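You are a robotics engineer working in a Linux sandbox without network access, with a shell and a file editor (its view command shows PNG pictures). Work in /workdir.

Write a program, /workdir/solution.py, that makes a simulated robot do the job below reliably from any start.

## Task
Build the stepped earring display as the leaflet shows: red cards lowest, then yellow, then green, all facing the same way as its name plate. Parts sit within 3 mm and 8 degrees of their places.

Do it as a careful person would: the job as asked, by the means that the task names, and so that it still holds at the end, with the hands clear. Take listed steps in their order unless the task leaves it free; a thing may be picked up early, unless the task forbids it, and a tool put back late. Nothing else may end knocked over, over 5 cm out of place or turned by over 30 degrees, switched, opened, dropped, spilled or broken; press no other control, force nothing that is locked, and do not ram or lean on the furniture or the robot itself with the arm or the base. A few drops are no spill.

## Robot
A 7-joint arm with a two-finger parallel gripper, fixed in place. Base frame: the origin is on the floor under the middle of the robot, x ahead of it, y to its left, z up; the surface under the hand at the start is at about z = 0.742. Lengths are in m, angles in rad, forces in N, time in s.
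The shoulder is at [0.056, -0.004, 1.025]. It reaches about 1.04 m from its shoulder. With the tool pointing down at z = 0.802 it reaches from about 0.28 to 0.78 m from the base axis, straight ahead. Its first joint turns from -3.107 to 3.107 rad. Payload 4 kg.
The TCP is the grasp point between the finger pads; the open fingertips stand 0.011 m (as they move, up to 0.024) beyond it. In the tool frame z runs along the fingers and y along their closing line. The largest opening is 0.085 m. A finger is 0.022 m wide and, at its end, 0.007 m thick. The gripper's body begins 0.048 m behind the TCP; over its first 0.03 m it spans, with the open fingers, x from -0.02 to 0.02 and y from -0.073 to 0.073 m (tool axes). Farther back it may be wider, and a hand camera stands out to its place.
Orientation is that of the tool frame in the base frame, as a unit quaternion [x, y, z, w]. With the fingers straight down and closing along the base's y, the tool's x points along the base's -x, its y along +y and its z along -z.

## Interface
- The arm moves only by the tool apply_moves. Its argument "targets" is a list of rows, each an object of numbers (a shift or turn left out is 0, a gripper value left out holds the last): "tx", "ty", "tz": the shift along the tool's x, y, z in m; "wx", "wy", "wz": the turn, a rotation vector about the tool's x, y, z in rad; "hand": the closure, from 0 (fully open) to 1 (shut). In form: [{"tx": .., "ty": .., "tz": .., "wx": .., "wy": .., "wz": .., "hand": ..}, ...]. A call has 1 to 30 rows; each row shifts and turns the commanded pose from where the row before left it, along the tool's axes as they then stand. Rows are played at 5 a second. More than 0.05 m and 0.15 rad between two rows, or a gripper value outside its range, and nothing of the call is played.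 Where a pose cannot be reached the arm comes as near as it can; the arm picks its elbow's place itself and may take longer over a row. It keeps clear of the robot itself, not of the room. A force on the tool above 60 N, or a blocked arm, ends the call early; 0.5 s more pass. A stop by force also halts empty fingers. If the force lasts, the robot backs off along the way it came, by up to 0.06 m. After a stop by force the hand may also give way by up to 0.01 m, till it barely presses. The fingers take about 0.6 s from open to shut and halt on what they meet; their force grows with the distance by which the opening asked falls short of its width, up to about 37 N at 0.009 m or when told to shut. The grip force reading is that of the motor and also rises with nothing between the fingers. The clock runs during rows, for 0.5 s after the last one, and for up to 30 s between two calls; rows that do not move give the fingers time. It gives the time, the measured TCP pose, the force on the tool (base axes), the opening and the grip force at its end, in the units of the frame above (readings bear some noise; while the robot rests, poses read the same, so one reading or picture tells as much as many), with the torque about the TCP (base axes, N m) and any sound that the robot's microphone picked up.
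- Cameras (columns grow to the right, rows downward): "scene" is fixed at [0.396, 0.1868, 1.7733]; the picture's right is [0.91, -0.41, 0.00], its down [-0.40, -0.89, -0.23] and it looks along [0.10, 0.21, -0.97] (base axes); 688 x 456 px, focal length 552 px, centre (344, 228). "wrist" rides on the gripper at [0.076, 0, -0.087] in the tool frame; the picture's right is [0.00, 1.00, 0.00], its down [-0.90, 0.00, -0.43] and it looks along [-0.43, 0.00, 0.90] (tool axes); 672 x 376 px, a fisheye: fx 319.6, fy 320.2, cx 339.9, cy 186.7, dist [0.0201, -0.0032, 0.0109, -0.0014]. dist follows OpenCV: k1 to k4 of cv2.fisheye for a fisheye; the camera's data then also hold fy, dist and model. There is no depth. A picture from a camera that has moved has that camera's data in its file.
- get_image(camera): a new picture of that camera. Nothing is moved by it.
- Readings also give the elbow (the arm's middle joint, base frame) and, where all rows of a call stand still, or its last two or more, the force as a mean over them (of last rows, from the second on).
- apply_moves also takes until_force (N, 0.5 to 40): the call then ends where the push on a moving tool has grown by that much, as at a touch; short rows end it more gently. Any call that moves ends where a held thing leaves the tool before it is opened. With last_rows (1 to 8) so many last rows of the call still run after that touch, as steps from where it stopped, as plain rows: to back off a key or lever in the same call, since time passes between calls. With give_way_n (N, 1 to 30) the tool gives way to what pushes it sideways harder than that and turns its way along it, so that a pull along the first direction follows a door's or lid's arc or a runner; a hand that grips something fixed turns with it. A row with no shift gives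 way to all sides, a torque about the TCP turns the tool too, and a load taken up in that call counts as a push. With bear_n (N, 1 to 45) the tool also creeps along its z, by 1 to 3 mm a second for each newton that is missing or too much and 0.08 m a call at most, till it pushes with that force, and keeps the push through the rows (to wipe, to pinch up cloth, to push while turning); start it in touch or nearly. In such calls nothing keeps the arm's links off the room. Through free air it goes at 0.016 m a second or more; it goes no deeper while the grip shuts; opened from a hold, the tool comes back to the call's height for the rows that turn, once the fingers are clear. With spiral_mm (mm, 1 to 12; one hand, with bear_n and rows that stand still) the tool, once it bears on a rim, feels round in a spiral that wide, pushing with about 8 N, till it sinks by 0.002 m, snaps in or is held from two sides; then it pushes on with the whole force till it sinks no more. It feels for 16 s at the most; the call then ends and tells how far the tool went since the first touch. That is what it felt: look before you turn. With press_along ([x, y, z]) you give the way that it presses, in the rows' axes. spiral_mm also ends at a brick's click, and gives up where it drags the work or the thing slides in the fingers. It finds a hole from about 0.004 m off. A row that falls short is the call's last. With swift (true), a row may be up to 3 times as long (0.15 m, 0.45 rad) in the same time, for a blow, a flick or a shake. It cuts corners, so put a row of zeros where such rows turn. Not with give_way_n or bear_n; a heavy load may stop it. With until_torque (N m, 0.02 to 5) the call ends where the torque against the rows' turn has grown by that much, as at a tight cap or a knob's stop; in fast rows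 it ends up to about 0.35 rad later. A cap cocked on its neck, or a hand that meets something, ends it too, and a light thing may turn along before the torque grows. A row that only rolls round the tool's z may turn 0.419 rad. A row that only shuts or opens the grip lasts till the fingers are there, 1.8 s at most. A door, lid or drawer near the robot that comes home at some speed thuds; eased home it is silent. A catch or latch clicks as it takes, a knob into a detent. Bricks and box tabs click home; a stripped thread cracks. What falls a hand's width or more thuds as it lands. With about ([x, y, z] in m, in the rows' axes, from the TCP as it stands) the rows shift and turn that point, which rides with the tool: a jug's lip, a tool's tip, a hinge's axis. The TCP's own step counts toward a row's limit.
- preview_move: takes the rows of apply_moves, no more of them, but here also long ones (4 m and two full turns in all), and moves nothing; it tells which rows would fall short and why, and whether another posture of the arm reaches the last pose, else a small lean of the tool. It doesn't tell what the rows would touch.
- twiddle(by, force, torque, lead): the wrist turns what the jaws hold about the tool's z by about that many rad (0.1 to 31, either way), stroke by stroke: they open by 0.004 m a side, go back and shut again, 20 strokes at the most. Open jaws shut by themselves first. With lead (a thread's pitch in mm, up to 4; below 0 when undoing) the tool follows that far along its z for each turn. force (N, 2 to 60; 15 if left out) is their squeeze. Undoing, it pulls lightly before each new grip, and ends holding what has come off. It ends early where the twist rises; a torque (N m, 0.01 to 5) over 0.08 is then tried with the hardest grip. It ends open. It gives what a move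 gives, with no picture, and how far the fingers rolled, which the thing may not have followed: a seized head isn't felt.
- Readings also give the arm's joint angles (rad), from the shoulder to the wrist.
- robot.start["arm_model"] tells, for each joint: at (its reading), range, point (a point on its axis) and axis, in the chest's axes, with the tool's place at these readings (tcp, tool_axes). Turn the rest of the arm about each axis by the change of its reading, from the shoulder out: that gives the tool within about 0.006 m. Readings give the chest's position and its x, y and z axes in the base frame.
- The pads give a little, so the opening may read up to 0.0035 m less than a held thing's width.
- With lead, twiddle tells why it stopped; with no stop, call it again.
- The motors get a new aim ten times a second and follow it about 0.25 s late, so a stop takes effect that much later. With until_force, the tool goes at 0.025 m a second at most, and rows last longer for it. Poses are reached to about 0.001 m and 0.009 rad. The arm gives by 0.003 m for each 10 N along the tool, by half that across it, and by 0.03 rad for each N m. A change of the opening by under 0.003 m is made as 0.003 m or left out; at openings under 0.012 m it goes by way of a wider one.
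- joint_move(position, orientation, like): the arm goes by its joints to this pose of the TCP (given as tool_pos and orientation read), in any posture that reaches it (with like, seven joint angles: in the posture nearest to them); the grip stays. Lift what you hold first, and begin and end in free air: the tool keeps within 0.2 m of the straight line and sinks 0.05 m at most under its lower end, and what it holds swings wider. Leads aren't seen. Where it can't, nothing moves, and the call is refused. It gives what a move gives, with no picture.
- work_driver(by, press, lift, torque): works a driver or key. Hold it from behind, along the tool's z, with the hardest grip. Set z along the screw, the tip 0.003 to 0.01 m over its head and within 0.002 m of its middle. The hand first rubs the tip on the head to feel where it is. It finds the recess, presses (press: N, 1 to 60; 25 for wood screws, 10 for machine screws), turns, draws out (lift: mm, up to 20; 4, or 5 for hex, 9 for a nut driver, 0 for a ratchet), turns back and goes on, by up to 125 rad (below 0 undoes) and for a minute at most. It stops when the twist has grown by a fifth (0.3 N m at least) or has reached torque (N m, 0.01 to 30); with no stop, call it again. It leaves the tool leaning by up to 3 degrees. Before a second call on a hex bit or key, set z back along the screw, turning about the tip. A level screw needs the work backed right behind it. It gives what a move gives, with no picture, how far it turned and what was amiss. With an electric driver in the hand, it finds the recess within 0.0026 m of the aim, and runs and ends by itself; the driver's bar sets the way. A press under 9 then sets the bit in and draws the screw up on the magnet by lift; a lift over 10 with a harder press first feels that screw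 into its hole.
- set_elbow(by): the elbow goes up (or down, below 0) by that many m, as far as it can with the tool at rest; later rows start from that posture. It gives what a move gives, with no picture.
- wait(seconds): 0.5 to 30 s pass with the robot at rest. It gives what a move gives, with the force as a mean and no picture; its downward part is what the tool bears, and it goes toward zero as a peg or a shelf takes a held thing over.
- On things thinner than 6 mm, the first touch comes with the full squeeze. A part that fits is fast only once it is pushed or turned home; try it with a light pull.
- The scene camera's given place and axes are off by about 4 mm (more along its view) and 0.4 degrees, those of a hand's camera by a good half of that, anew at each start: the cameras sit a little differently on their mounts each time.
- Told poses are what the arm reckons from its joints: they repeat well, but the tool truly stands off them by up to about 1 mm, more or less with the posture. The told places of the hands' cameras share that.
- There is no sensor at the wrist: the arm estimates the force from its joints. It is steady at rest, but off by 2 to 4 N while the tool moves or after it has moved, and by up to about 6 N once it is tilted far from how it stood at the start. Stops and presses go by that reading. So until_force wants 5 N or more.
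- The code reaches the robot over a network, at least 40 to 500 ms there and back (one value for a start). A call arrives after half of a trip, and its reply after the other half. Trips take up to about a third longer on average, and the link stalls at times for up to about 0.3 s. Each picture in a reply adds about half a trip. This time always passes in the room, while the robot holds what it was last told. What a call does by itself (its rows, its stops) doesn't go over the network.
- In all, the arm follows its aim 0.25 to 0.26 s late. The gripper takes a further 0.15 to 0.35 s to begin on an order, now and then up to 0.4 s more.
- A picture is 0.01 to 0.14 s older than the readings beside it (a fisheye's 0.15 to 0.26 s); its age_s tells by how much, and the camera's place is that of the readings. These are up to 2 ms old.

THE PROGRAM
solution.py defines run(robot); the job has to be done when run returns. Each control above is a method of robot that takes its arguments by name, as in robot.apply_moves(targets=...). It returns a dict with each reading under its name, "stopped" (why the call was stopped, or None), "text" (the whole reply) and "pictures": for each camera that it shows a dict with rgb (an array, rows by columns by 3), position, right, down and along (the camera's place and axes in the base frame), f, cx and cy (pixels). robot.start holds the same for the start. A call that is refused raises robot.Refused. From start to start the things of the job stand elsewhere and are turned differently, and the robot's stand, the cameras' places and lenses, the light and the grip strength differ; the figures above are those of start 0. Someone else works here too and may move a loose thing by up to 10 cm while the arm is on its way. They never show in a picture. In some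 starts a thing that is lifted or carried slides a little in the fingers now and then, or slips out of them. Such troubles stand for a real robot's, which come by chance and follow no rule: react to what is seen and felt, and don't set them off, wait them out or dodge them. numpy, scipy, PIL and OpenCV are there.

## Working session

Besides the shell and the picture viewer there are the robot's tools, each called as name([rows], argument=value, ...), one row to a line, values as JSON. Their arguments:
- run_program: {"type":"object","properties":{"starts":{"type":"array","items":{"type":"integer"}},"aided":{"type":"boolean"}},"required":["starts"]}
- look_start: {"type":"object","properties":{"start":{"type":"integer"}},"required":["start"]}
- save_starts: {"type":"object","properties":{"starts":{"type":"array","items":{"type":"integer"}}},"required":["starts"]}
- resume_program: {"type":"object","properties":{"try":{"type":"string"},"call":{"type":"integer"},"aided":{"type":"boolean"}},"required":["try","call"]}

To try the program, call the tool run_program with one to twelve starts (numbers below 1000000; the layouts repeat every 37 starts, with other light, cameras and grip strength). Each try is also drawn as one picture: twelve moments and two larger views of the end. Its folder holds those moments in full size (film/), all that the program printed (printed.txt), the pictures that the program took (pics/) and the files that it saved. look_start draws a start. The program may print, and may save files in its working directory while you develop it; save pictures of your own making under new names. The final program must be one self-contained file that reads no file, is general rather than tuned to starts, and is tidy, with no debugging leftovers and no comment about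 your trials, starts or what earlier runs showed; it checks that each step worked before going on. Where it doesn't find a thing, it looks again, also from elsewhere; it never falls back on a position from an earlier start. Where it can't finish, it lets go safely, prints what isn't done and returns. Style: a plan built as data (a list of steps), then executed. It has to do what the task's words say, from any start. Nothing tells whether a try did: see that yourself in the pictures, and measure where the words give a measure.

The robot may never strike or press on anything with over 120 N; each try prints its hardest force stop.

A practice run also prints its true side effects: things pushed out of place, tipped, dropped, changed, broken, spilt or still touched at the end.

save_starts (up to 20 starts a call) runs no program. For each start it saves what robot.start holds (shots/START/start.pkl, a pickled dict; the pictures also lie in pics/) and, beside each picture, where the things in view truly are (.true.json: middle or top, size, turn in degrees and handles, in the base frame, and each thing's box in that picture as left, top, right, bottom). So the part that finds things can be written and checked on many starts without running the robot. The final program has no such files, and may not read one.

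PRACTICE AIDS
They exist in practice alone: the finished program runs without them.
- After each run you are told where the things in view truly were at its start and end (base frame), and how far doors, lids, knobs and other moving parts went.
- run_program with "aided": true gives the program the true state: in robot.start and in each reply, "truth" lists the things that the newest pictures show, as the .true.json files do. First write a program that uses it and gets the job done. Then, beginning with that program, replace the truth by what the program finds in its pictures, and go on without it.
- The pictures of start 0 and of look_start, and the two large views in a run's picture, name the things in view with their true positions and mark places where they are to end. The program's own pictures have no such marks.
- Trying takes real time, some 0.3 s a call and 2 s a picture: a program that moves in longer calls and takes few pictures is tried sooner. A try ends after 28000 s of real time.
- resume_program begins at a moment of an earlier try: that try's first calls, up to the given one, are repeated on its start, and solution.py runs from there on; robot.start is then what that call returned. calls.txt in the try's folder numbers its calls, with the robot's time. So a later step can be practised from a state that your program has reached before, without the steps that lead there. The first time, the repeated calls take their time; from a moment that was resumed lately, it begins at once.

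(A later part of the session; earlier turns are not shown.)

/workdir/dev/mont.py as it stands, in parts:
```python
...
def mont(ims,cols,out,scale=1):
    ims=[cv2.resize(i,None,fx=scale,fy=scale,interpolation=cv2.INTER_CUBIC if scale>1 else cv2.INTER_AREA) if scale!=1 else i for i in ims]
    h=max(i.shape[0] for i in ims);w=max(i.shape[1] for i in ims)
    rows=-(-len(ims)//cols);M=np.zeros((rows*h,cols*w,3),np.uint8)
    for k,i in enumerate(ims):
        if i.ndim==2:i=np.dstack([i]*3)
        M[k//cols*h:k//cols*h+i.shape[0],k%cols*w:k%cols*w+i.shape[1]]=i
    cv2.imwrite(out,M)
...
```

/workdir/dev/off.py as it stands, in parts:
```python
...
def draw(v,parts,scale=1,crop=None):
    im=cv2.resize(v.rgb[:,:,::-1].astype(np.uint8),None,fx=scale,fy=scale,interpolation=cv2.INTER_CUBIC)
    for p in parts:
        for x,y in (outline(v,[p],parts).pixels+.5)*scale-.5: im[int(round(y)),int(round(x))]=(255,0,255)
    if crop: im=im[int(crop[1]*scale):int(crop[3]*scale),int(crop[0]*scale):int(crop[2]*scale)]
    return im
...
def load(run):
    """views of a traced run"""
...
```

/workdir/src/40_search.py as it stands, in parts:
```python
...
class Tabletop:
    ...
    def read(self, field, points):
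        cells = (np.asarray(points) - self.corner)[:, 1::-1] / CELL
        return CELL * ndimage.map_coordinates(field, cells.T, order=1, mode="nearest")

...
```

```bash
cd /workdir && cat src/70_grasp.py src/80_builder.py src/90_plan.py
```

```text
# ---------------------------------------------------------------- choosing a grasp

LET_GO = 0.014            # how much the jaws open to leave a part

# pick, put: the tool's poses; origin, seat: the part's poses that go with them
Grasp = namedtuple("Grasp", "cost opening pick origin put seat")
Option = namedtuple("Option", "cost tool frame opening")

# sides: turns about z that the hand may take; symmetry: how many of them leave the part the same;
# offsets: grip places along x; spare: how much wider than the part the jaws may come down
Handling = namedtuple("Handling", "sides symmetry offsets spare")
HANDLING = {"post": Handling(1, 24, (0,), (0.022, 0.01)),
            "rail": Handling(1, 2, (0, -0.025, 0.025, -0.05, 0.05), (0.016, 0.009, 0.005)),
            "card": Handling(2, 1, (0,), (0.026,))}


def holds(shape):
    """Ways to hold a part: the tool's pose in the part's frame, and how awkward that is."""
    handling = HANDLING[shape.family]
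    tips = {"post": [max(0.006, shape.height - 0.03)], "rail": [0.0035, 0.0085], "card": [shape.height - 0.0175]}
    for side, offset, (rank, lowest), pitch in itertools.product(
            range(handling.sides), handling.offsets, enumerate(tips[shape.family]), np.linspace(-0.72, 0.72, 13)):
        height = lowest + 0.008 * np.cos(pitch) + 0.011 * abs(np.sin(pitch))
        hold = tool_pose((offset, 0, height), side * np.pi) @ turn(y=pitch) @ shift(z=0.008 - fingertip(shape.width))
        yield hold, abs(pitch) + 2 * pitch ** 2 + 16 * abs(offset) + 3 * rank


def crowding(bench, tool, opening, others):
    """0 where the hand stands well clear of the other parts, 3 and more where it touches one."""
    points = apply(tool, hand_skin(opening))
    points = points[points[:, 2] < max(bench.table + 0.16, tool[2, 3])]
    gap = min((part.gap(points) for part in others if part.gap([tool[:3, 3]]) < 0.16), default=1.0)
    return 3 * ramp(gap, 0.012, 0) ** 2 + 2000 * max(0.0, 0.001 - gap)


def intrusion(bench, tool, opening):
    """0 where the hand keeps away from the things that are not of this job."""
    points = apply(tool, hand_skin(opening))
    room = bench.top.room(points) + 0.07 * (points[:, 2] > bench.table + 0.125)
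    return 60 * max(0.0, 0.015 - room.min())


def best_option(bench, shape, frame, hold, spares, others, pivot=None):
    """The easiest way to have the hand at a part in this pose, leaning the part where the arm is short."""
    options = [Option(np.inf, None, None, None)]
    count = HANDLING[shape.family].symmetry
    for turned in (frame @ turn(z=2 * np.pi * k / count) for k in range(count)):
        toward_robot = np.sign(turned[:3, 1] @ bench.arm.outward(frame[:3, 3]))
        for lean in np.arange(0, 0.01 if shape.family == "post" else 0.26, 0.0125):
            leaning = leant(turned, toward_robot * lean, pivot or shape.depth / 2)
            tool = leaning @ hold
            cost = max(bench.arm.strain(tool), bench.arm.strain(leaning @ shift(z=0.017) @ hold)) + 40 * lean
            if cost < np.inf:
                for rank, spare in enumerate(spares):
                    opening = shape.width + spare
                    extra = 0.4 * rank + crowding(bench, tool, opening, others)
                    if shape.family != "card":
                        extra += intrusion(bench, tool, opening)
                    options.append(Option(cost + extra, tool, leaning, opening))
                    if extra < 0.4 * (rank + 1):
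                        break
                break
    return min(options, key=lambda option: option.cost)


def plan_grasp(bench, part, seat, pivot=None):
    """The hold that is easiest both where the part stands and at its seat."""
    best, others = Grasp(np.inf, *[None] * 5), bench.others(part)
    for hold, cost in sorted(holds(part.shape), key=lambda pair: pair[1]):
        if cost >= best.cost:
            break
        pick = best_option(bench, part.shape, part.pose, hold, HANDLING[part.shape.family].spare, others, pivot)
        if cost + pick.cost < best.cost:
            put = best_option(bench, part.shape, seat, hold, (LET_GO,), others, pivot)
            if cost + pick.cost + put.cost < best.cost:
                best = Grasp(cost + pick.cost + put.cost, pick.opening, pick.tool, pick.frame, put.tool, put.frame)
    return best


# ---------------------------------------------------------------- handling

TRAVEL = 0.165            # the empty hand crosses the table at this height
TOUCH = 8.0               # N
SEATING_TOUCH = 7.0
HOME = 0.004              # a part that stops lower than this over its seat is in
ATTEMPTS = 5
LONGEST_PULL = 0.043      # the display is never drawn farther than this

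# The tries at seating a part: how far aside it is aimed along the seat's x and y, whether it is
# felt in by a spiral, and whether its place in the fingers is measured anew after a miss.
Trial = namedtuple("Trial", "x y spiral then_sound", defaults=(0, 0, False, False))
PIN_TRIALS = (Trial(), Trial(), Trial(spiral=True), Trial(spiral=True), Trial(spiral=True))
CARD_TRIALS = (Trial(), Trial(), Trial(x=0.0009), Trial(x=-0.0009), Trial(y=0.0006), Trial(y=-0.0006, then_sound=True),
               Trial(x=0.0018), Trial(x=-0.0018), Trial(spiral=True, then_sound=True), Trial(spiral=True))


def mm(values):  # DEBUG
    return np.round(np.asarray(values) * 1000, 1)  # DEBUG


def rel(T, S):  # DEBUG
    return mm(np.concatenate(difference(inverse(S) @ T, np.eye(4))))  # DEBUG


class Builder:
    """Carries out the steps of the plan."""

    def __init__(self, robot):
        self.bench = Bench(robot)
        self.arm = self.bench.arm
        self.fitted = {}            # the parts of the display by their places

    def survey(self):
        self.bench.survey()
        print("mount", rel(self.bench.mount, np.eye(4)), "table %.4f" % self.bench.table, len(self.bench.loose))  # DEBUG

    # moving about

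    def headroom(self, tool):
        """How far the tool has to rise from a pose to pass over things; a load is kept low."""
        bench = self.bench
        points = apply(tool, hand_skin(0.0))
        if not bench.held:
            return bench.table + TRAVEL - points[:, 2].min()
        points = np.vstack([points[::7], apply(tool @ bench.held.pose, skin(bench.held.kind))])
        floor = bench.table + np.where(bench.top.room(points) < 0.01, 0.08, 0.02)
        for part in bench.others():
            top = apply(part.pose, skin(part.kind))[:, 2].max()
            level = np.column_stack([points[:, :2], np.full(len(points), part.middle[2])])
            near = part.shape.solids[0].gap(apply(inverse(part.pose), level)) < 0.045
            floor[near] = np.maximum(floor[near], top)
        return float((floor + 0.018 - points[:, 2]).max())

    def travel(self, goal, **how):
        """Goes up, across and down to goal, or as near to it as the arm reaches."""
        arm = self.arm
        across = [arm.aim, *arm.arc(arm.aim, goal)]
        heights = np.array([T[2, 3] + max(0.0, self.headroom(T)) for T in across])
        heights = np.minimum(np.maximum.accumulate(heights), np.maximum.accumulate(heights[::-1])[::-1])
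        across = [raised(T, z - T[2, 3]) for T, z in zip(across, ndimage.maximum_filter1d(heights, 3))]
        up, down = ([raised(T, height) for height in np.arange(0, high[2, 3] - T[2, 3] - 0.001, 0.035)]
                    for T, high in ((arm.aim, across[0]), (goal, across[-1])))
        over, down = ([arm.within_reach(T) for T in path] for path in (up[1:] + across, down[::-1]))
        if not (self.bench.held and down):
            arm.follow(over + down, rest=2, **how)
        elif arm.follow(over, **how) or arm.follow(down, step=0.01, rest=2, touch=12.0):
            raise Trouble("the part has met something on its way down")

    def high_view(self, tool, target, **how):
        """A picture of a target from travelling height, with the tool turned as given."""
        over = pose(target, tool[:3, :3]) @ shift(x=-0.055, z=-0.09)
        self.travel(over @ shift(z=max(0.0, self.headroom(over)) / over[2, 2]), **how)
        return self.bench.snap()

    def close_view(self, tool, **how):
        self.travel(tool, **how)
        return self.bench.snap()

    def rise(self):
        arm = self.arm
        heights = np.arange(0.01, self.bench.table + 0.26 - arm.aim[2, 3], 0.02)
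        arm.follow([arm.within_reach(raised(arm.aim, height)) for height in heights], rest=1)
        if not self.bench.held:
            arm.set_opening(WIDEST)

    # the display

    def bearers(self, kind, place):
        """The posts or the rail on which a part is to sit."""
        family = {"rail": "post", "card": "rail"}.get(SHAPES[kind].family)
        return [part for part in self.bench.built if part.shape.family == family
                and abs(apply(inverse(self.bench.base.pose), part.middle)[1] - place[1]) < 0.01]

    def seat(self, kind, place):
        """The pose in which a part sits at its place, going by the parts that bear it."""
        base, bearers = self.bench.base, self.bearers(kind, place)
        if not bearers:
            return base.pose @ shift(*place)
        if kind == "rail":
            ends = [post.middle for post in bearers]
        else:
            ends = apply(bearers[0].pose, [(-PIN_X, 0, 0), (PIN_X, 0, 0)])
        left, right = sorted(apply(inverse(base.pose), ends), key=lambda end: end[0])
        line_of_row = pose((*(left + right)[:2] / 2, place[2]), (0, 0, np.arctan2(*(right - left)[1::-1])))
        return base.pose @ line_of_row @ shift(x=place[0])

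    def follow_display(self, views):
        """Measures where the display stands now."""
        bench = self.bench
        before = bench.base.pose
        fit(views, [bench.built], LEVEL, bench.loose)
        print("  display", rel(bench.base.pose, before), "%.2f" % agreement(views, bench.built, bench.loose))  # DEBUG
        if agreement(views[-1:], bench.built, bench.loose) < 0.35:
            carry(bench.built, before)
            raise Trouble("the display is not where it was")

    def follow_part(self, views, part):
        """Measures where a part stands now."""
        if part in self.bench.built:
            return self.follow_display(views)
        others = self.bench.others(part)
        before = part.pose  # DEBUG
        fit(views, [[part]], SLIDING if part.slotted or len(views) == 1 else LEVEL, others)
        print("  part", views[-1].index, rel(part.pose, before), "%.2f" % agreement(views[-1:], [part], others))  # DEBUG
        if agreement(views[-1:], [part], others) < 0.3:
            raise Trouble(f"the {part.kind} is not where it was")

    def follow_held(self, view):
        """Measures how the part lies in the fingers, down which it may have slid.

        A card shows only edge-on; how far it has slid is found by touch.
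        """
        held, part = self.bench.held, view.held
        if self.arm.opening < 0.0007:
            raise Dropped(f"the {held.kind} has slipped out of the fingers")
        if held.shape.family == "card":
            return
        before, scores = part.pose, []
        slides = np.arange(0, 0.012 if held.kind == "rail" else 0.045, 0.0007)
        for slide in slides:
            part.pose = raised(before, -slide)
            scores.append(agreement([view], [part]))
        print("  slide", mm(slides[np.argmax(scores)]), "%.2f %.2f" % (scores[0], max(scores)), end="")  # DEBUG
        part.pose = raised(before, -slides[np.argmax(scores)] * (max(scores) > max(scores[0] + 0.15, 0.2)))
        fit([view], [[part]], IN_HAND, radius=3)
        print("  held", view.index, rel(part.pose, before), "%.2f" % agreement([view], [part]), mm(self.arm.opening), "SLID" * (distance(part.pose, before) > 0.001))  # DEBUG
        held.pose = inverse(view.tool) @ part.pose

    # taking a part

    def approach(self, part, grasp):
        """Brings the open fingers round a part. Gives its pose as the grasp sees it."""
        arm = self.arm
        hold, stance = inverse(grasp.origin) @ grasp.pick, inverse(part.pose) @ grasp.origin
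        print(" take cost %.1f pitch %.0f lean %.1f %.1f" % (grasp.cost, np.degrees(np.arcsin(hold[2, 0])), np.degrees(tilt(grasp.origin)), np.degrees(tilt(grasp.seat))))  # DEBUG
        views = [self.high_view(grasp.pick, part.middle, opening=0.06)]
        self.follow_part(views, part)
        above = skin(part.kind)[:, 2].max() + 0.012 - apply(hold, hand_skin(0.0))[:, 2].min()
        views.append(self.close_view(part.pose @ stance @ shift(z=above) @ hold))
        self.follow_part(views, part)
        origin = part.pose @ stance
        arm.follow([arm.within_reach(origin @ shift(z=above) @ hold)], rest=2, opening=grasp.opening)
        if arm.follow([origin @ shift(z=0.02) @ hold, origin @ hold], step=0.005, touch=TOUCH):
            raise Trouble(f"the fingers have met something beside the {part.kind}")
        return origin

    def grip(self, part, grasp):
        """Shuts the fingers on a part. Gives its pose in the tool's frame."""
        arm = self.arm
        origin = self.approach(part, grasp)
        arm.set_opening(0)
        print("  shut", mm(arm.opening), arm.reading["ft_force"])  # DEBUG
        if abs(arm.opening - part.shape.width) > min(0.004, 0.7 * part.shape.width):
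            arm.set_opening(grasp.opening)
            raise Trouble(f"the fingers have missed the {part.kind}")
        return pose(apply(inverse(arm.tool), origin[:3, 3]) * [1, 0, 1], (inverse(grasp.pick) @ grasp.origin)[:3, :3])

    def take(self, part, grasp):
        bench, arm = self.bench, self.arm
        bench.held = Part(part.kind, self.grip(part, grasp))
        bench.loose.remove(part)
        arm.shift_by(0.02 * grasp.origin[:3, 2], step=0.005, rest=2)
        self.follow_held(bench.snap())

    def let_go(self, axis):
        """Opens the fingers and draws them off along an axis. A card first settles between them."""
        arm = self.arm
        self.bench.held, width = None, arm.opening
        if width < 0.004:
            arm.set_opening(width + 0.0035)
            print("  cage", mm(arm.opening))  # DEBUG
        arm.set_opening(width + LET_GO)
        arm.follow([arm.within_reach(moved(arm.aim, height * axis)) for height in (0.02, 0.05)], step=0.01, rest=2)

    # seating it

    def height_over(self, seat):
        arm = self.arm  # DEBUG
        print("  down", rel(arm.tool @ self.bench.held.pose, seat), arm.reading["ft_force"], arm.reading["moment"])  # DEBUG
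        return (inverse(seat) @ self.arm.tool @ self.bench.held.pose)[2, 3]

    def press_home(self, seat, spiral):
        """Lowers the held part into its seat until it touches. Tells how high over it that is."""
        arm, held = self.arm, self.bench.held
        axis, depth = seat[:3, 2], held.shape.depth
        home = pose(arm.tool[:3, 3] + difference(seat, arm.tool @ held.pose)[0], arm.aim[:3, :3])
        heights = [depth + 0.007, depth + 0.005, *np.arange(depth + 0.0035, -0.008, -0.0012)]
        arm.follow([moved(home, height * axis) for height in heights], step=0.004, touch=SEATING_TOUCH)
        height = self.height_over(seat)
        if spiral and HOME < height < depth + HOME:
            arm.feel_in(-axis)
            height = self.height_over(seat)
        return height

    def sound(self, seat):
        """Sets the held card on the rail in front of its slot, to find how far it has slid."""
        arm, held = self.arm, self.bench.held
        start = arm.aim
        beside = moved(start, -0.006 * seat[:3, 1])
        if arm.follow([beside, raised(beside, -0.03)], step=0.002, touch=TOUCH):
            slide = (arm.tool @ held.pose)[2, 3] - seat[2, 3] - SLOT_DEPTH
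            print("  SLID by touch", mm(slide))  # DEBUG
            held.pose, start = held.pose @ shift(z=-slide), raised(start, slide)
        arm.follow([raised(arm.aim, 0.01), arm.within_reach(start)], step=0.005, rest=2)

    def put(self, kind, place):
        bench, arm, held = self.bench, self.arm, self.bench.held
        seat, is_card = self.seat(kind, place), held.shape.family == "card"
        option = best_option(bench, held.shape, seat, inverse(held.pose), (LET_GO,), bench.others())
        if option.tool is None:
            raise Trouble(f"the seat of the {kind} is out of reach")
        stance = inverse(seat) @ option.frame
        hover = stance @ shift(z=held.shape.depth + (0.016 if is_card else 0.01))
        view = self.high_view(option.tool, seat[:3, 3])
        self.follow_held(view)
        self.follow_display([view])
        self.travel(self.seat(kind, place) @ hover @ inverse(held.pose))
        for trial in CARD_TRIALS if is_card else PIN_TRIALS:
            view = bench.snap()
            self.follow_held(view)
            self.follow_display([view])
            if is_card:
                fit([view], [self.bearers(kind, place)], IN_SEAT, bench.others(), radius=2)
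            seat = self.seat(kind, place)
            height = self.press_home(seat @ shift(trial.x, trial.y) @ stance, trial.spiral)
            if height < HOME:
                return self.let_go((seat @ stance)[:3, 2])
            arm.follow([arm.within_reach(seat @ hover @ shift(z=z) @ inverse(held.pose)) for z in (-0.008, 0.008, 0)],
                       step=0.005, rest=2)
            if is_card and (trial.then_sound or height > SLOT_DEPTH + 0.003):
                self.sound(seat)
        raise Trouble(f"the {kind} does not go into its seat")

    def confirm(self, kind, place, views):
        """Whether a part of this kind is in its seat; if so it joins the display."""
        bench = self.bench
        fit(views, [bench.built], LEVEL, bench.loose)
        part = Part(kind, self.seat(kind, place), slotted=SHAPES[kind].family == "card")
        if part.slotted:
            fit(views, [self.bearers(kind, place)], IN_SEAT, [part, *bench.others()], radius=2)
            part.pose = self.seat(kind, place)
            fit_in_slot(views, part, bench.others())
        else:
            fit(views, [[part]], IN_SEAT, bench.others(), radius=3)
        nominal = bench.base.pose @ shift(*place)  # DEBUG
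        print(" PLACED", views[-1].index, rel(part.pose @ shift(z=part.shape.height / 2), nominal @ shift(z=part.shape.height / 2)), "%.2f %.2f" % (agreement(views, [part], bench.others()), agreement(views[-1:], [part], bench.others())))  # DEBUG
        if agreement(views, [part], bench.others()) < 0.35:
            return False
        bench.built.append(part)
        self.fitted[place] = part
        return True

    def fit_part(self, kind, place):
        bench = self.bench
        print(kind, np.array(place), self.arm.reading["t"])  # DEBUG
        if len(self.bearers(kind, place)) < {"post": 0, "rail": 2 * (place[2] > BOARD), "card": 1}[SHAPES[kind].family]:
            raise Trouble("what it sits on is missing")
        for attempt in range(ATTEMPTS):
            try:
                if attempt:
                    self.rise()
                    views = bench.look_again(attempt)
                    if not bench.held and self.confirm(kind, place, views):
                        return
                    bench.take_stock(views)
                if not bench.held:
                    seat = self.seat(kind, place)
                    plans = [(part, plan_grasp(bench, part, seat)) for part in bench.loose if part.kind == kind]
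                    if not plans:
                        raise Trouble(f"no {kind} is found")
                    self.take(*min(plans, key=lambda plan: plan[1].cost + 150 * bench.base.gap([plan[0].middle]) * (kind == "rail")))
                self.put(kind, place)
                seat = self.seat(kind, place)
                aside = -0.055 * np.sign(seat[:3, 1] @ self.arm.outward(seat[:3, 3])) * (SHAPES[kind].family == "card")
                views = [bench.snap(), self.high_view(self.arm.aim, apply(seat, (0, aside, 0)), opening=0.06)]
                if self.confirm(kind, place, views):
                    return
            except Dropped as trouble:
                print("TROUBLE", trouble)
                bench.held = None
            except Trouble as trouble:
                print("TROUBLE", trouble)
        raise Trouble("FAILED")

    def draw_nearer(self):
        """Where the far row is at the end of the arm's reach, pulls the display closer by its rail."""
        bench, arm = self.bench, self.arm
        corners = apply(bench.base.pose, list(itertools.product((-SLOT_PITCH, SLOT_PITCH), (-ROW_PITCH, ROW_PITCH), [0.14])))
        short = max(np.linalg.norm(arm.wrist(tool_pose(corner, 0))) for corner in corners) + 0.015 - arm.span
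        cards = [part for part in bench.loose if part.slotted]
        rail = bench.built[-1]
        if short < 0.008 or rail.kind != "rail" or not cards:
            return
        way = unit(np.median([card.pose[:3, 1] for card in cards], axis=0))
        way = unit(-np.sign(way @ arm.outward(rail.middle)) * way + 0.08 * unit((rail.middle - cards[0].middle) * [1, 1, 0]))
        outline = apply(bench.base.pose, skin("base"))
        room = min(part.gap(outline + 0.04 * way) for part in bench.loose if not part.slotted) + 0.025
        pull = min(1.2 * short, LONGEST_PULL, room) * way
        print("pull", mm(short), mm(room), mm(pull))  # DEBUG
        self.grip(rail, plan_grasp(bench, rail, moved(rail.pose, pull)))
        start = arm.tool
        arm.shift_by(pull, step=0.004, touch=15.0)
        print("pulled", mm(difference(arm.tool, start)[0]), arm.reading["ft_force"], arm.reading["stopped"])  # DEBUG
        arm.shift_by(-0.0012 * way, rest=1)
        carry(bench.built, moved(bench.base.pose, difference(arm.tool, start)[0] * [1, 1, 0]))
        self.let_go(UP)
        views = [bench.snap(), self.high_view(arm.aim, bench.base.middle, opening=0.06)]
        self.follow_display(views)
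        fit(views, [[rail]], IN_SEAT, bench.others(), radius=2)

    def straighten(self):
        """Sets upright the cards that lean in their slots."""
        bench = self.bench
        for _ in range(3):
            self.rise()
            views = bench.look(bench.frame_at(bench.base.middle), CLOSE_UP)
            bench.find_display(views)
            fit(views, [[part] for part in bench.built if part.kind == "rail"], IN_SEAT, bench.built, radius=2)
            leaning = []
            for place, card in self.fitted.items():
                if card.slotted:
                    card.pose = self.seat(card.kind, place)
                    fit_in_slot(views, card, bench.others(card))
                    leaning += [(place, card)] * (tilt(card.pose) > 0.04)
                print("CHECK", card.kind, rel(card.pose @ shift(z=card.shape.height / 2), bench.base.pose @ shift(*place) @ shift(z=card.shape.height / 2)), "%.2f" % agreement(views, [card], bench.others(card)))  # DEBUG
            print("RESCUE leaning", len(leaning))  # DEBUG
            if not leaning:
                return
            for place, card in leaning:
                card.pose = self.seat(card.kind, place)
                grasp = plan_grasp(bench, card, card.pose, pivot=CARD_HEIGHT - 0.009)
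                self.approach(card, grasp)
                self.arm.set_opening(card.shape.width + 0.0018 + 0.018 * tilt(grasp.origin))
                print("  caged", mm(self.arm.opening), self.arm.reading["ft_force"])  # DEBUG
                self.let_go(grasp.origin[:3, 2])
        raise Trouble("some cards keep leaning")


# ---------------------------------------------------------------- the plan

Step = namedtuple("Step", "name action arguments")


def fitting(kind, where, x, row, z):
    """The step that fits one part; rows are counted from the name plate: 0, 1, 2."""
    return Step(f"fit the {where} {kind}", Builder.fit_part, (kind, (x, (row - 1) * ROW_PITCH, BOARD + z)))


PLAN = [
    Step("find the parts", Builder.survey, ()),
    *[fitting(kind, where, x, row, 0)
      for kind, row in (("tall post", 2), ("short post", 1))
      for where, x in (("left", -PIN_X), ("right", PIN_X))],
    fitting("rail", "front", 0, 0, 0),
    Step("draw the display within easy reach", Builder.draw_nearer, ()),
    fitting("rail", "middle", 0, 1, RISE),
    fitting("rail", "back", 0, 2, 2 * RISE),
    *[fitting(kind, where, x, row, row * RISE + SLOT_FLOOR)
      for kind, row in (("green card", 2), ("yellow card", 1), ("red card", 0))
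      for where, x in (("left", -SLOT_PITCH), ("middle", 0), ("right", SLOT_PITCH))],
    Step("set the cards upright", Builder.straighten, ()),
]


def run(robot):
    builder = Builder(robot)
    for step in PLAN:
        try:
            step.action(builder, *step.arguments)
        except Trouble as trouble:
            print("NOT DONE", step.name, trouble)
            if builder.bench.held:
                return
```

```bash
cd /workdir && cat build.sh dev/trace.py dev/mk.py dev/at.py dev/inject.py dev/ed.py dev/sum.sh dev/off.py dev/b3.py dev/t11.py dev/crop3.py; ls runs | tail -50
```

```text
#!/bin/sh
cd /workdir && cat src/*.py dev/trace.py > solution.py && python -c "import solution" && rm -rf __pycache__

import pickle as _pickle, sys as _sys, time as _time, traceback as _tb
_LOG=[]
np.set_printoptions(precision=2,suppress=True,linewidth=200)
def _dump(parts): return [(p.kind,p.pose.copy(),p.slotted) for p in parts]
_snap=Bench.snap
def _snap2(self):
    v=_snap(self)
    tag='/'.join(f.name for f in _tb.extract_stack()[-5:-1] if f.name[0] not in '<_')
    v.index=len(_LOG)
    _LOG.append(dict(tag=tag,tool=v.tool,opening=v.opening,mount=self.mount.copy(),held=self.held and (self.held.kind,self.held.pose.copy()),built=_dump(self.built),loose=_dump(self.loose),t=self.arm.reading['t'],eye=v.told[:3,3].copy(),table=self.table))
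    return v
Bench.snap=_snap2
_run=run
class _Spy:
    def __init__(s,r): s.r=r;s.start=r.start;s.Refused=r.Refused;s.n=0;s.f=open('moves.txt','w');s.log=[]
    def __getattr__(s,name):
        def call(**k):
            s.n+=1
            out=getattr(s.r,name)(**k)
            if 'tool_pos' in out:
                s.log.append((s.n,name,k,{a:b for a,b in out.items() if a!='pictures'}))
                print(s.n,name,len(k.get('targets',())),'t',out['t'],np.array(out['tool_pos'])*1000,'q',np.array(out['joint angles']),'F',out['ft_force'],'op',out['opening'],out['stopped'] or '',file=s.f,flush=True)
            elif 'truth' in out: s.log.append((s.n,name,k,{'truth':out['truth']}))
            return out
        return call
def run(robot):
    t0=_time.process_time()
    spy=_Spy(robot);_pickle.dump(robot.start,open('start.pkl','wb'));_out=_sys.stdout;_sys.stdout=open('out.txt','w',buffering=1)
    try: _run(spy)
    except Exception: print(''.join(_tb.format_exc().splitlines(True)[-7:]),spy.log[-1][3].get('text'))
    finally:
        _pickle.dump(spy.log,open('calls.pkl','wb'))
        _pickle.dump(_LOG,open('log.pkl','wb'))
        _sys.stdout=_out
        print('cpu %.0f pics %d'%(_time.process_time()-t0,len(_LOG)))
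# mk.py body.py run:logindex ... -> solution.py that restores the state nearest to robot.start and runs body(builder)
import sys,glob,pickle,base64,zlib
states=[]
for a in sys.argv[2:]:
    r,i=a.split(':');d=glob.glob('/workdir/runs/'+r)[-1]
    st=pickle.load(open(d+'/start.pkl','rb'));st.pop('text',None)
    for p in st['pictures'].values(): p['rgb']=p['rgb'][:2,:2]
    states.append((st,pickle.load(open(d+'/log.pkl','rb'))[int(i)]))
src=''.join(open(f).read() for f in sorted(glob.glob('/workdir/src/*.py')))
src+=open(sys.argv[1]).read()
if states: src+='''
def run(robot):
    import pickle,base64,zlib
    now=robot.start
    st,e=min(pickle.loads(zlib.decompress(base64.b64decode(%r))),key=lambda s:abs(s[1]['t']-now['t']))
    robot.start=st;B=Builder(robot);b=B.bench
    B.arm.reading=robot.wait(seconds=0.5);B.arm.aim=B.arm.tool
    b.mount,b.table=e['mount'],e['table'];b.built=[Part(*x) for x in e['built']];b.loose=[Part(*x) for x in e['loose']]
    for s in PLAN:
        for p in b.built:
            if s.arguments and p.kind==s.arguments[0] and distance(p.pose,b.base.pose@shift(*s.arguments[1]))<.01: B.fitted[s.arguments[1]]=p
    body(B)
'''%base64.b64encode(zlib.compress(pickle.dumps(states)))
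else: src+='''
def run(robot): body(Builder(robot))
'''
open('/workdir/solution.py','w').write(src+open('/workdir/dev/trace.py').read())
# at.py run -> for each step: call number before it and first log index in it
import sys,glob,pickle,re
for r in sys.argv[1:]:
    d=glob.glob('/workdir/runs/'+r)[-1];log=pickle.load(open(d+'/log.pkl','rb'))
    calls=[(int(l.split()[0]),float(l.split()[1])) for l in open(d+'/calls.txt') if l[0].isdigit()]
    out=[]
    for l in open(d+'/out.txt'):
        if re.match(r'(tall|short|rail|red|green|yellow) ',l):
            t=float(l.split()[-1]);out.append('%s c%d/i%d'%(l[:2],max(n for n,u in calls if u<=t+.01),min([i for i,e in enumerate(log) if e['t']>t+.01]+[999])))
    print(r,*out)
INJECT=[]
_play=Arm.play
def _play2(self,rows,**o):
    if INJECT and self.opening<0.03 and not o:
        if INJECT[0]<len(rows):
            r=INJECT.pop();rows=rows[:r+3];rows[r]['hand']=float(1-(self.opening+0.006)/WIDEST)
            _play(self,rows);_play(self,[{'hand':1.0},{'tx':0.0}]);self.aim=self.tool;print('INJECTED',r,mm(self.tool[:3,3]))
            raise Dropped('the part has slipped out of the fingers')
        INJECT[0]-=len(rows)
    return _play(self,rows,**o)
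Arm.play=_play2
def sub(f,a,b,n=1):
    f='/workdir/src/'+f;s=open(f).read(); assert a in s,(f,a); open(f,'w').write(s.replace(a,b,n))
def between(f,a,b,new):
    f='/workdir/src/'+f;s=open(f).read(); i=s.index(a); j=s.index(b,i) if b else len(s); open(f,'w').write(s[:i]+new+s[j:])
#!/bin/bash
for d in /workdir/runs/$1*; do echo "== $(basename $d)"; awk '/^(tall|short|rail|red|green|yellow) /{cur=$0;shown=0} /TROUBLE|NOT DONE|SLID|^pull|Error|RESCUE/{if(!shown){print cur;shown=1}; print substr($0,1,150)}' $d/out.txt; echo "spirals $(grep -c SPIRAL $d/out.txt) placed $(grep -c PLACED $d/out.txt)"; done
import sys,glob,json,pickle,time
sys.path.insert(0,'/workdir/dev')
from mont import mont
for f in sorted(glob.glob('/workdir/src/*.py')): exec(compile(open(f).read(),f,'exec'))
np.set_printoptions(precision=2,suppress=True,linewidth=200)
NAMES={'display base':'base','card rail':'rail'}
def truth(start):
    T={}
    for c in('scene','wrist'):
        for t in json.load(open(f'/workdir/shots/{start}/pics/000_{c}.true.json'))['things']: T[(t['name'],tuple(t['centre']))]=t
    return [Part(NAMES.get(t['name'],t['name'].replace(' earring','')),pose((*t['centre'][:2],t['foot_top_z'][0]),(0,0,np.radians(t['yaw']))),'card' in t['name'][-4:]) for t in T.values()]
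def toolof(r): return pose(r["tool_pos"], Rotation.from_quat(r["orientation"]).as_matrix())
def draw(v,parts,scale=1,crop=None):
    im=cv2.resize(v.rgb[:,:,::-1].astype(np.uint8),None,fx=scale,fy=scale,interpolation=cv2.INTER_CUBIC)
    for p in parts:
        for x,y in (outline(v,[p],parts).pixels+.5)*scale-.5: im[int(round(y)),int(round(x))]=(255,0,255)
    if crop: im=im[int(crop[1]*scale):int(crop[3]*scale),int(crop[0]*scale):int(crop[2]*scale)]
    return im
import os
def undump(L): return [Part(*x) for x in L]
def load(run):
    """views of a traced run"""
    d=glob.glob(f'/workdir/runs/{run}')[-1];log=pickle.load(open(d+'/log.pkl','rb'))
    files=sorted(glob.glob(d+'/pics/*_wrist.json'),key=lambda f:int(os.path.basename(f).split("_")[0]))[-len(log):]
    def get(i,mount=None):
        e=log[i];j=json.load(open(files[i]));j=j.get('camera',j) if isinstance(j.get('camera'),dict) else j
        j['rgb']=cv2.imread(files[i][:-4]+'png')[:,:,::-1]
        v=View(j,e['mount'] if mount is None else mount,e['tool'],e['opening'],e['held'] and Part(e['held'][0],e['tool']@e['held'][1]))
        assert np.linalg.norm(v.told[:3,3]-e['eye'])<3e-4
        v.index=i
        return v
    return log,get
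class Replay:
    """plays back the replies of a traced run"""
    class Refused(Exception): pass
    def __init__(s,run):
        d=glob.glob(f'/workdir/runs/{run}')[-1]
        s.calls=[c for c in pickle.load(open(d+'/calls.pkl','rb')) if c[1]!='get_image']
        s.files=sorted(glob.glob(d+'/pics/*.json'),key=lambda f:int(os.path.basename(f).split('_')[0]))[2:]
        s.start=pickle.load(open(d+'/start.pkl','rb')) if os.path.exists(d+'/start.pkl') else pickle.load(open(f"/workdir/shots/{d.split('start')[-1]}/start.pkl",'rb'))
    def get_image(s,camera):
        f=s.files.pop(0);j=json.load(open(f));j['rgb']=cv2.imread(f[:-4]+'png')[:,:,::-1]
        return {'pictures':{camera:j}}
    def __getattr__(s,name): return lambda **k: s.calls.pop(0)[3]
_count=itertools.count();_snap=Bench.snap
def _snap2(self):
    v=_snap(self);v.index=next(_count);return v
Bench.snap=_snap2
def body(B):
    b,arm=B.bench,B.arm
    at=arm.tool[:3,3]
    B.rise()
    views=b.look(b.frame_at(at),CLOSE_UP)
    b.top=Tabletop(b.chart(views),b.others())
    card=find_fallen(views,'green card',b.frame_at(at)[:3,3],b.top.colour,b.others())
    way=-b.base.pose[:3,1]
    def rows(n,by,spin):
        out=[];at=arm.tool
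        for _ in range(n):
            v=np.concatenate([by@at[:3,:3],spin@at[:3,:3]])/n;out.append(dict(zip(("tx", "ty", "tz", "wx", "wy", "wz"), map(float, v))));at=moved(at,by/n,spin/n)
        return out
    for k,(by,spin,force,op) in enumerate(((0.2*way,0,6,0.016),(0.2*b.base.pose[:3,0],-1.5,6,0.016),(0.1*b.base.pose[:3,0],1.5,4,0.0))):
        T=tool_pose(card.middle+UP*(fingertip(op)+0.0012),heading(b.base.pose)+(np.pi,np.pi,np.pi/2)[k])
        B.travel(raised(T,0.012),opening=op)
        arm.follow([raised(T,-0.008)],step=0.0015,touch=5.0)
        print('touch',mm(arm.tool[:3,3]-T[:3,3]),arm.reading['ft_force'])
        T0=arm.tool
        arm.play(rows(25,by,spin*UP),bear_n=force);arm.aim=arm.tool
        print('end',mm(arm.tool[:3,3]-T0[:3,3]-by),arm.reading['ft_force'],arm.reading['stopped'],arm.reading['t'])
        card.pose=pose((0,0,T0[2,3]-arm.tool[2,3]))@levelled(arm.tool)@inverse(levelled(T0))@card.pose
        arm.shift_by(0.06*UP,step=0.01,rest=2);arm.set_opening(.085)
        views=[b.snap(),B.high_view(arm.aim,card.middle)]
        p=card.pose;fit(views,[[card]],FREE,b.others(),radius=14)
        print(rel(card.pose,p),agreement(views,[card],b.others()))
exec(open('/workdir/dev/off.py').read())
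import re
ims=[]
def case(views,kind,near,e,colour):
    others=undump(e['built'])+undump(e['loose'])+FOUND;print(len(ims),end='');t=time.time()
    F=find_fallen(views,kind,np.array([*near[:2],e['table']]),colour,others)
    if not F: return
    K=[F];FOUND.append(F)
    v=views[-2];c=np.clip(v.project(K[0].middle),(70,70),(600,305));ims.append(draw(v,K[:1],1.7,(*(c-70),*(c+70)))[:236,:236])
for r in sys.argv[1:]:
    FOUND=[];log,get=load(r);d=glob.glob('runs/'+r)[-1]
    ov=[i for i,e in enumerate(log) if 'look_again' in e['tag']]
    if '020*t50' in r: ov=ov[8:]
    V=[get(i) for i in ov[:8]];e=log[ov[7]];built=undump(e['built'])
    colour=Tabletop(Chart(V,built[0].pose[:3,3],.3),built).colour
    inj=re.findall(r'INJECTED \d+ \[(.*)\]',open(d+'/out.txt').read())
    if inj:
        idx=[i for i,e in enumerate(log) if e['tag'].endswith('body/look')]
        for k,s in enumerate(inj): case([get(i) for i in idx[3*k:3*k+3]],COLOURS[2-k//2]+' card',np.array(s.split(),float)/1000,log[idx[3*k]],colour)
    else:
        h=[x for x in log[:ov[0]] if x['held']][-1];m=[l for l in open(d+'/moves.txt') if 'left the tool' in l]
        near=np.array(m[0].split('[')[1].split(']')[0].split(),float)/1000 if m else h['tool'][:3,3]
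        case(V[:3]+V[4:7]+V[3:4]+V[7:],h['held'][0],near,e,colour)
mont(ims,6,'pics/m1.png')
exec(open('/workdir/dev/off.py').read())
# crop3.py cols scale x0 y0 x1 y1 drawflag run:i,i,i ...
ims=[];box=tuple(map(int,sys.argv[3:7]))
for a in sys.argv[8:]:
    run,idx=a.split(':');log,get=load(run)
    for i in map(int,idx.split(',')):
        v=get(i);parts=([v.held] if v.held else [])+undump(log[i]['built'])+undump(log[i]['loose'])
        ims.append(draw(v,parts if int(sys.argv[7]) else [],float(sys.argv[2]),box).copy())
        cv2.putText(ims[-1],run[-2:]+':'+str(i),(5,15),0,.5,(255,0,0),2)
mont(ims,int(sys.argv[1]),'pics/m1.png')
007_start20
007_start4
007_start9
008_start9
009_start9
010_start9
011_start9
012_start14
013_start12
014_start15
015_start15
016_start10
016_start11
016_start14
016_start19
016_start21
016_start9
017_start40
017_start41
017_start42
017_start43
017_start44
017_start47
017_start48
017_start53
017_start58
017_start59
017_start68
017_start71
018_start105
018_start45
018_start50
018_start54
018_start55
018_start56
018_start60
018_start62
018_start67
018_start84
018_start85
018_start96
019_start50
020_start105
020_start45
020_start50
020_start62
021_start67
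022_start85
023_start84
024_start50
```

View /workdir/start0/pics/000_scene.png

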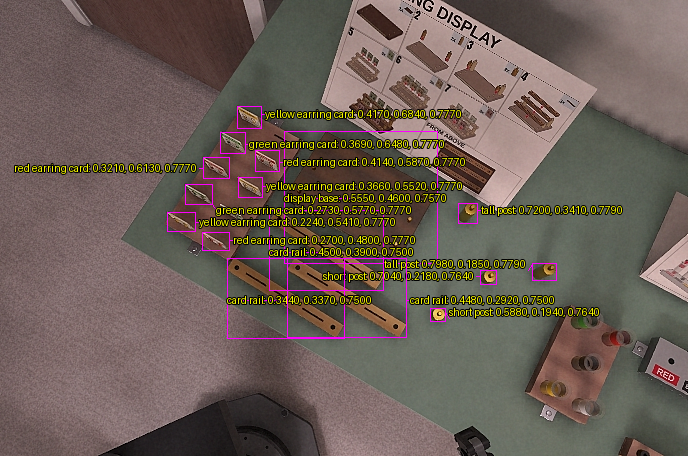

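```bash
cd /workdir && nproc && time python dev/t11.py '018*t85' '018*t50' '016*t9' '017*t41' '020*t50' '020*t62' '021*' '022*' '023*' 2>&1 | cut -c1-130
```

```text
2
0  fallen 0.89 z2 [0. 1. 0.]| 0.89 z2 [-0.  1. -0.]| 0.56 z3 [ 0.   1.  -0.2]|
1  fallen 0.79 z2 [-0. -1. -0.]| 0.59 z1 [-0.1  1.  -0.1]| 0.54 z5 [-0.   1.  -0.2]|
2  fallen 0.60 z11 [-0.5  0.8 -0. ]| 0.57 z11 [ 1.  -0.3  0. ]| 0.43 z35 [-0.7 -0.4 -0.6]|
3  fallen 0.66 z27 [-0.9  0.5 -0. ]| 0.33 z35 [-0.2  0.9 -0.3]| 0.31 z27 [-0.9 -0.5  0.1]|
4  fallen 0.58 z27 [-0.2  1.   0. ]| 0.50 z27 [ 0.8 -0.6 -0. ]| 0.42 z26 [-0.1 -1.  -0.2]|
5  fallen 0.69 z23 [-0.7 -0.6 -0.5]| 0.24 z17 [ 0.1 -0.9  0.4]| 0.16 z27 [-1.  -0.2  0.1]|
6  fallen 0.82 z1 [-0. -1. -0.]| 0.61 z158 [0.4 0.9 0.1]| 0.56 z145 [0.4 0.9 0.3]|
7  fallen 0.81 z18 [ 0. -1. -0.]| 0.39 z119 [ 0.1  0.1 -1. ]| 0.38 z120 [-0.1  0.1  1. ]|
8  fallen 0.86 z10 [ 0.3  1.  -0.1]| 0.86 z10 [-0.3  1.   0.1]| 0.86 z10 [ 0.3  1.  -0.1]|
9  fallen 0.81 z13 [-0.3 -0.9  0.2]| 0.50 z13 [-0.3 -0.9 -0.2]| 0.39 z8 [ 0.1  0.9 -0.5]|
10  fallen 0.66 z63 [-0.  0.  1.]| 0.65 z63 [0.  0.1 1. ]| 0.53 z85 [ 0.4  0.8 -0.3]|
11  fallen 0.49 z33 [-0.  0.  1.]| 0.47 z36 [1. 0. 0.]| 0.47 z28 [ 0.  0. -1.]|
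12  fallen 0.40 z38 [-0.7  0.  -0.7]| 0.40 z33 [ 0.4  0.  -0.9]| 0.19 z39 [ 0.3  0.3 -0.9]|
12  fallen 0.85 z11 [-0.   1.   0.3]| 0.85 z11 [-0.   1.  -0.3]| 0.32 z18 [-0.7  0.7 -0. ]|
13  fallen 0.77 z46 [-0. -0.  1.]| 0.49 z35 [-0.   0.1  1. ]| 0.48 z38 [1.  0.1 0. ]|
14  fallen 0.54 z25 [-0.   0.1  1. ]| 0.32 z148 [ 1.   0.2 -0. ]| 0.28 z107 [ 0.9  0.4 -0. ]|
15  fallen 0.88 z5 [ 0.2  1.  -0. ]| 0.88 z5 [-0.2  1.   0. ]| 0.22 z-2 [-0.   1.   0.2]|
16  fallen 0.38 z37 [-0.2  0.3 -0.9]| 0.38 z37 [-0.2  0.3 -0.9]| 0.26 z35 [0.5 0.3 0.8]|
16  fallen 0.84 z18 [ 0.  1. -0.]| 0.84 z18 [-0. -1. -0.]| 0.23 z21 [ 0.1 -0.5  0.8]|
17  fallen 0.84 z18 [ 0. -1.  0.]| 0.42 z26 [ 0.1 -0.8  0.6]| 0.21 z32 [ 0.2 -0.4 -0.9]|
18  fallen 0.17 z132 [ 0.9  0.3 -0.4]| 0.10 z130 [ 0.2  0.5 -0.9]| 0.10 z123 [-0.4  0.  -0.9]|
18  fallen 0.38 z146 [-0.  -0.7 -0.7]| 0.37 z55 [ 0.1 -0.3  1. ]| 0.36 z45 [-1.  -0.3  0.1]|
18  fallen 0.77 z32 [ 0.  -0.9 -0.5]| 0.64 z36 [-0.   0.8 -0.6]| 0.56 z96 [-0.4  0.8  0.4]|
19  fallen 0.39 z106 [-0.3 -0.6  0.7]| 0.37 z64 [0.5 0.9 0.1]| 0.35 z65 [0.5 0.9 0.1]|
real	2m5.515s
user	2m18.826s
sys	0m0.496s
```

View /workdir/pics/m1.png

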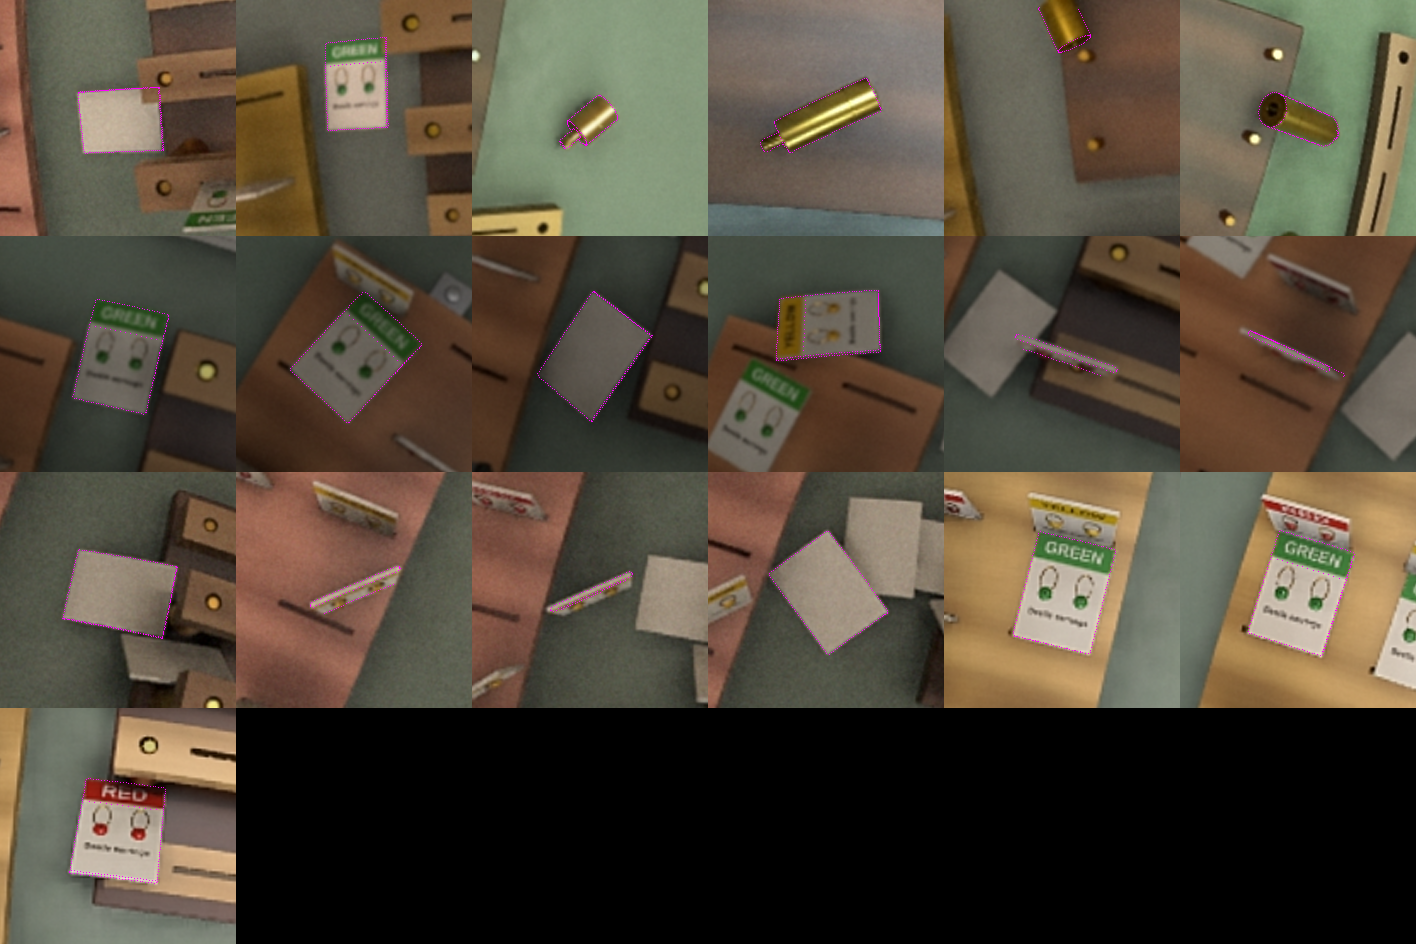

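```bash
cd /workdir && cat dev/b2.py dev/mont.py; cat > /tmp/v.py <<'E'
exec(open('/workdir/dev/off.py').read())
ims=[]
for r in ('021*','022*','023*'):
    log,get=load(r);idx=[i for i,e in enumerate(log) if e['tag'].endswith('body/look')]
    for i in idx[-3:-1]: ims.append(draw(get(i),[],1.0))
mont(ims,2,'pics/m2.png')
E
python /tmp/v.py
```

```text
INJECT=[]
_play=Arm.play
def _play2(self,rows,**o):
    if INJECT and self.opening<0.03 and not o:
        if INJECT[0]<len(rows):
            r=INJECT.pop();rows=rows[:r+3];rows[r]['hand']=float(1-(self.opening+0.006)/WIDEST)
            _play(self,rows);_play(self,[{'hand':1.0},{'tx':0.0}]);self.aim=self.tool;print('INJECTED',r,mm(self.tool[:3,3]))
            raise Dropped('the part has slipped out of the fingers')
        INJECT[0]-=len(rows)
    return _play(self,rows,**o)
Arm.play=_play2
def body(B):
    b,arm=B.bench,B.arm
    B.rise();b.take_stock(b.look_again(0))
    rng=np.random.default_rng(int(b.base.pose[0,3]*1e5))
    for k,s in enumerate(PLAN[9:17]):
        if k in (2,5): s.action(B,*s.arguments);continue
        kind,place=s.arguments
        try:
            B.take(*min([(p,plan_grasp(b,p,B.seat(kind,place))) for p in b.loose if p.kind==kind],key=lambda x:x[1].cost))
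            INJECT.append(int(rng.integers(1,11)));B.put(kind,place)
        except Trouble as t:
            print(t);b.held=None;INJECT.clear();at=arm.tool[:3,3];B.rise();b.look(b.frame_at(at),CLOSE_UP)
    b.look_again(0);b.look(b.frame_at(b.base.middle)@shift(x=-.18),CLOSE_UP)
import cv2,numpy as np,sys
def mont(ims,cols,out,scale=1):
    ims=[cv2.resize(i,None,fx=scale,fy=scale,interpolation=cv2.INTER_CUBIC if scale>1 else cv2.INTER_AREA) if scale!=1 else i for i in ims]
    h=max(i.shape[0] for i in ims);w=max(i.shape[1] for i in ims)
    rows=-(-len(ims)//cols);M=np.zeros((rows*h,cols*w,3),np.uint8)
    for k,i in enumerate(ims):
        if i.ndim==2:i=np.dstack([i]*3)
        M[k//cols*h:k//cols*h+i.shape[0],k%cols*w:k%cols*w+i.shape[1]]=i
    cv2.imwrite(out,M)
if __name__=='__main__':
    ims=[]
    for f in sys.argv[4:]:
        im=cv2.imread(f);cv2.putText(im,f.split('/')[-1],(5,15),0,.5,(0,255,255),1);ims.append(im)
    mont(ims,int(sys.argv[2]),sys.argv[1],float(sys.argv[3]))
```

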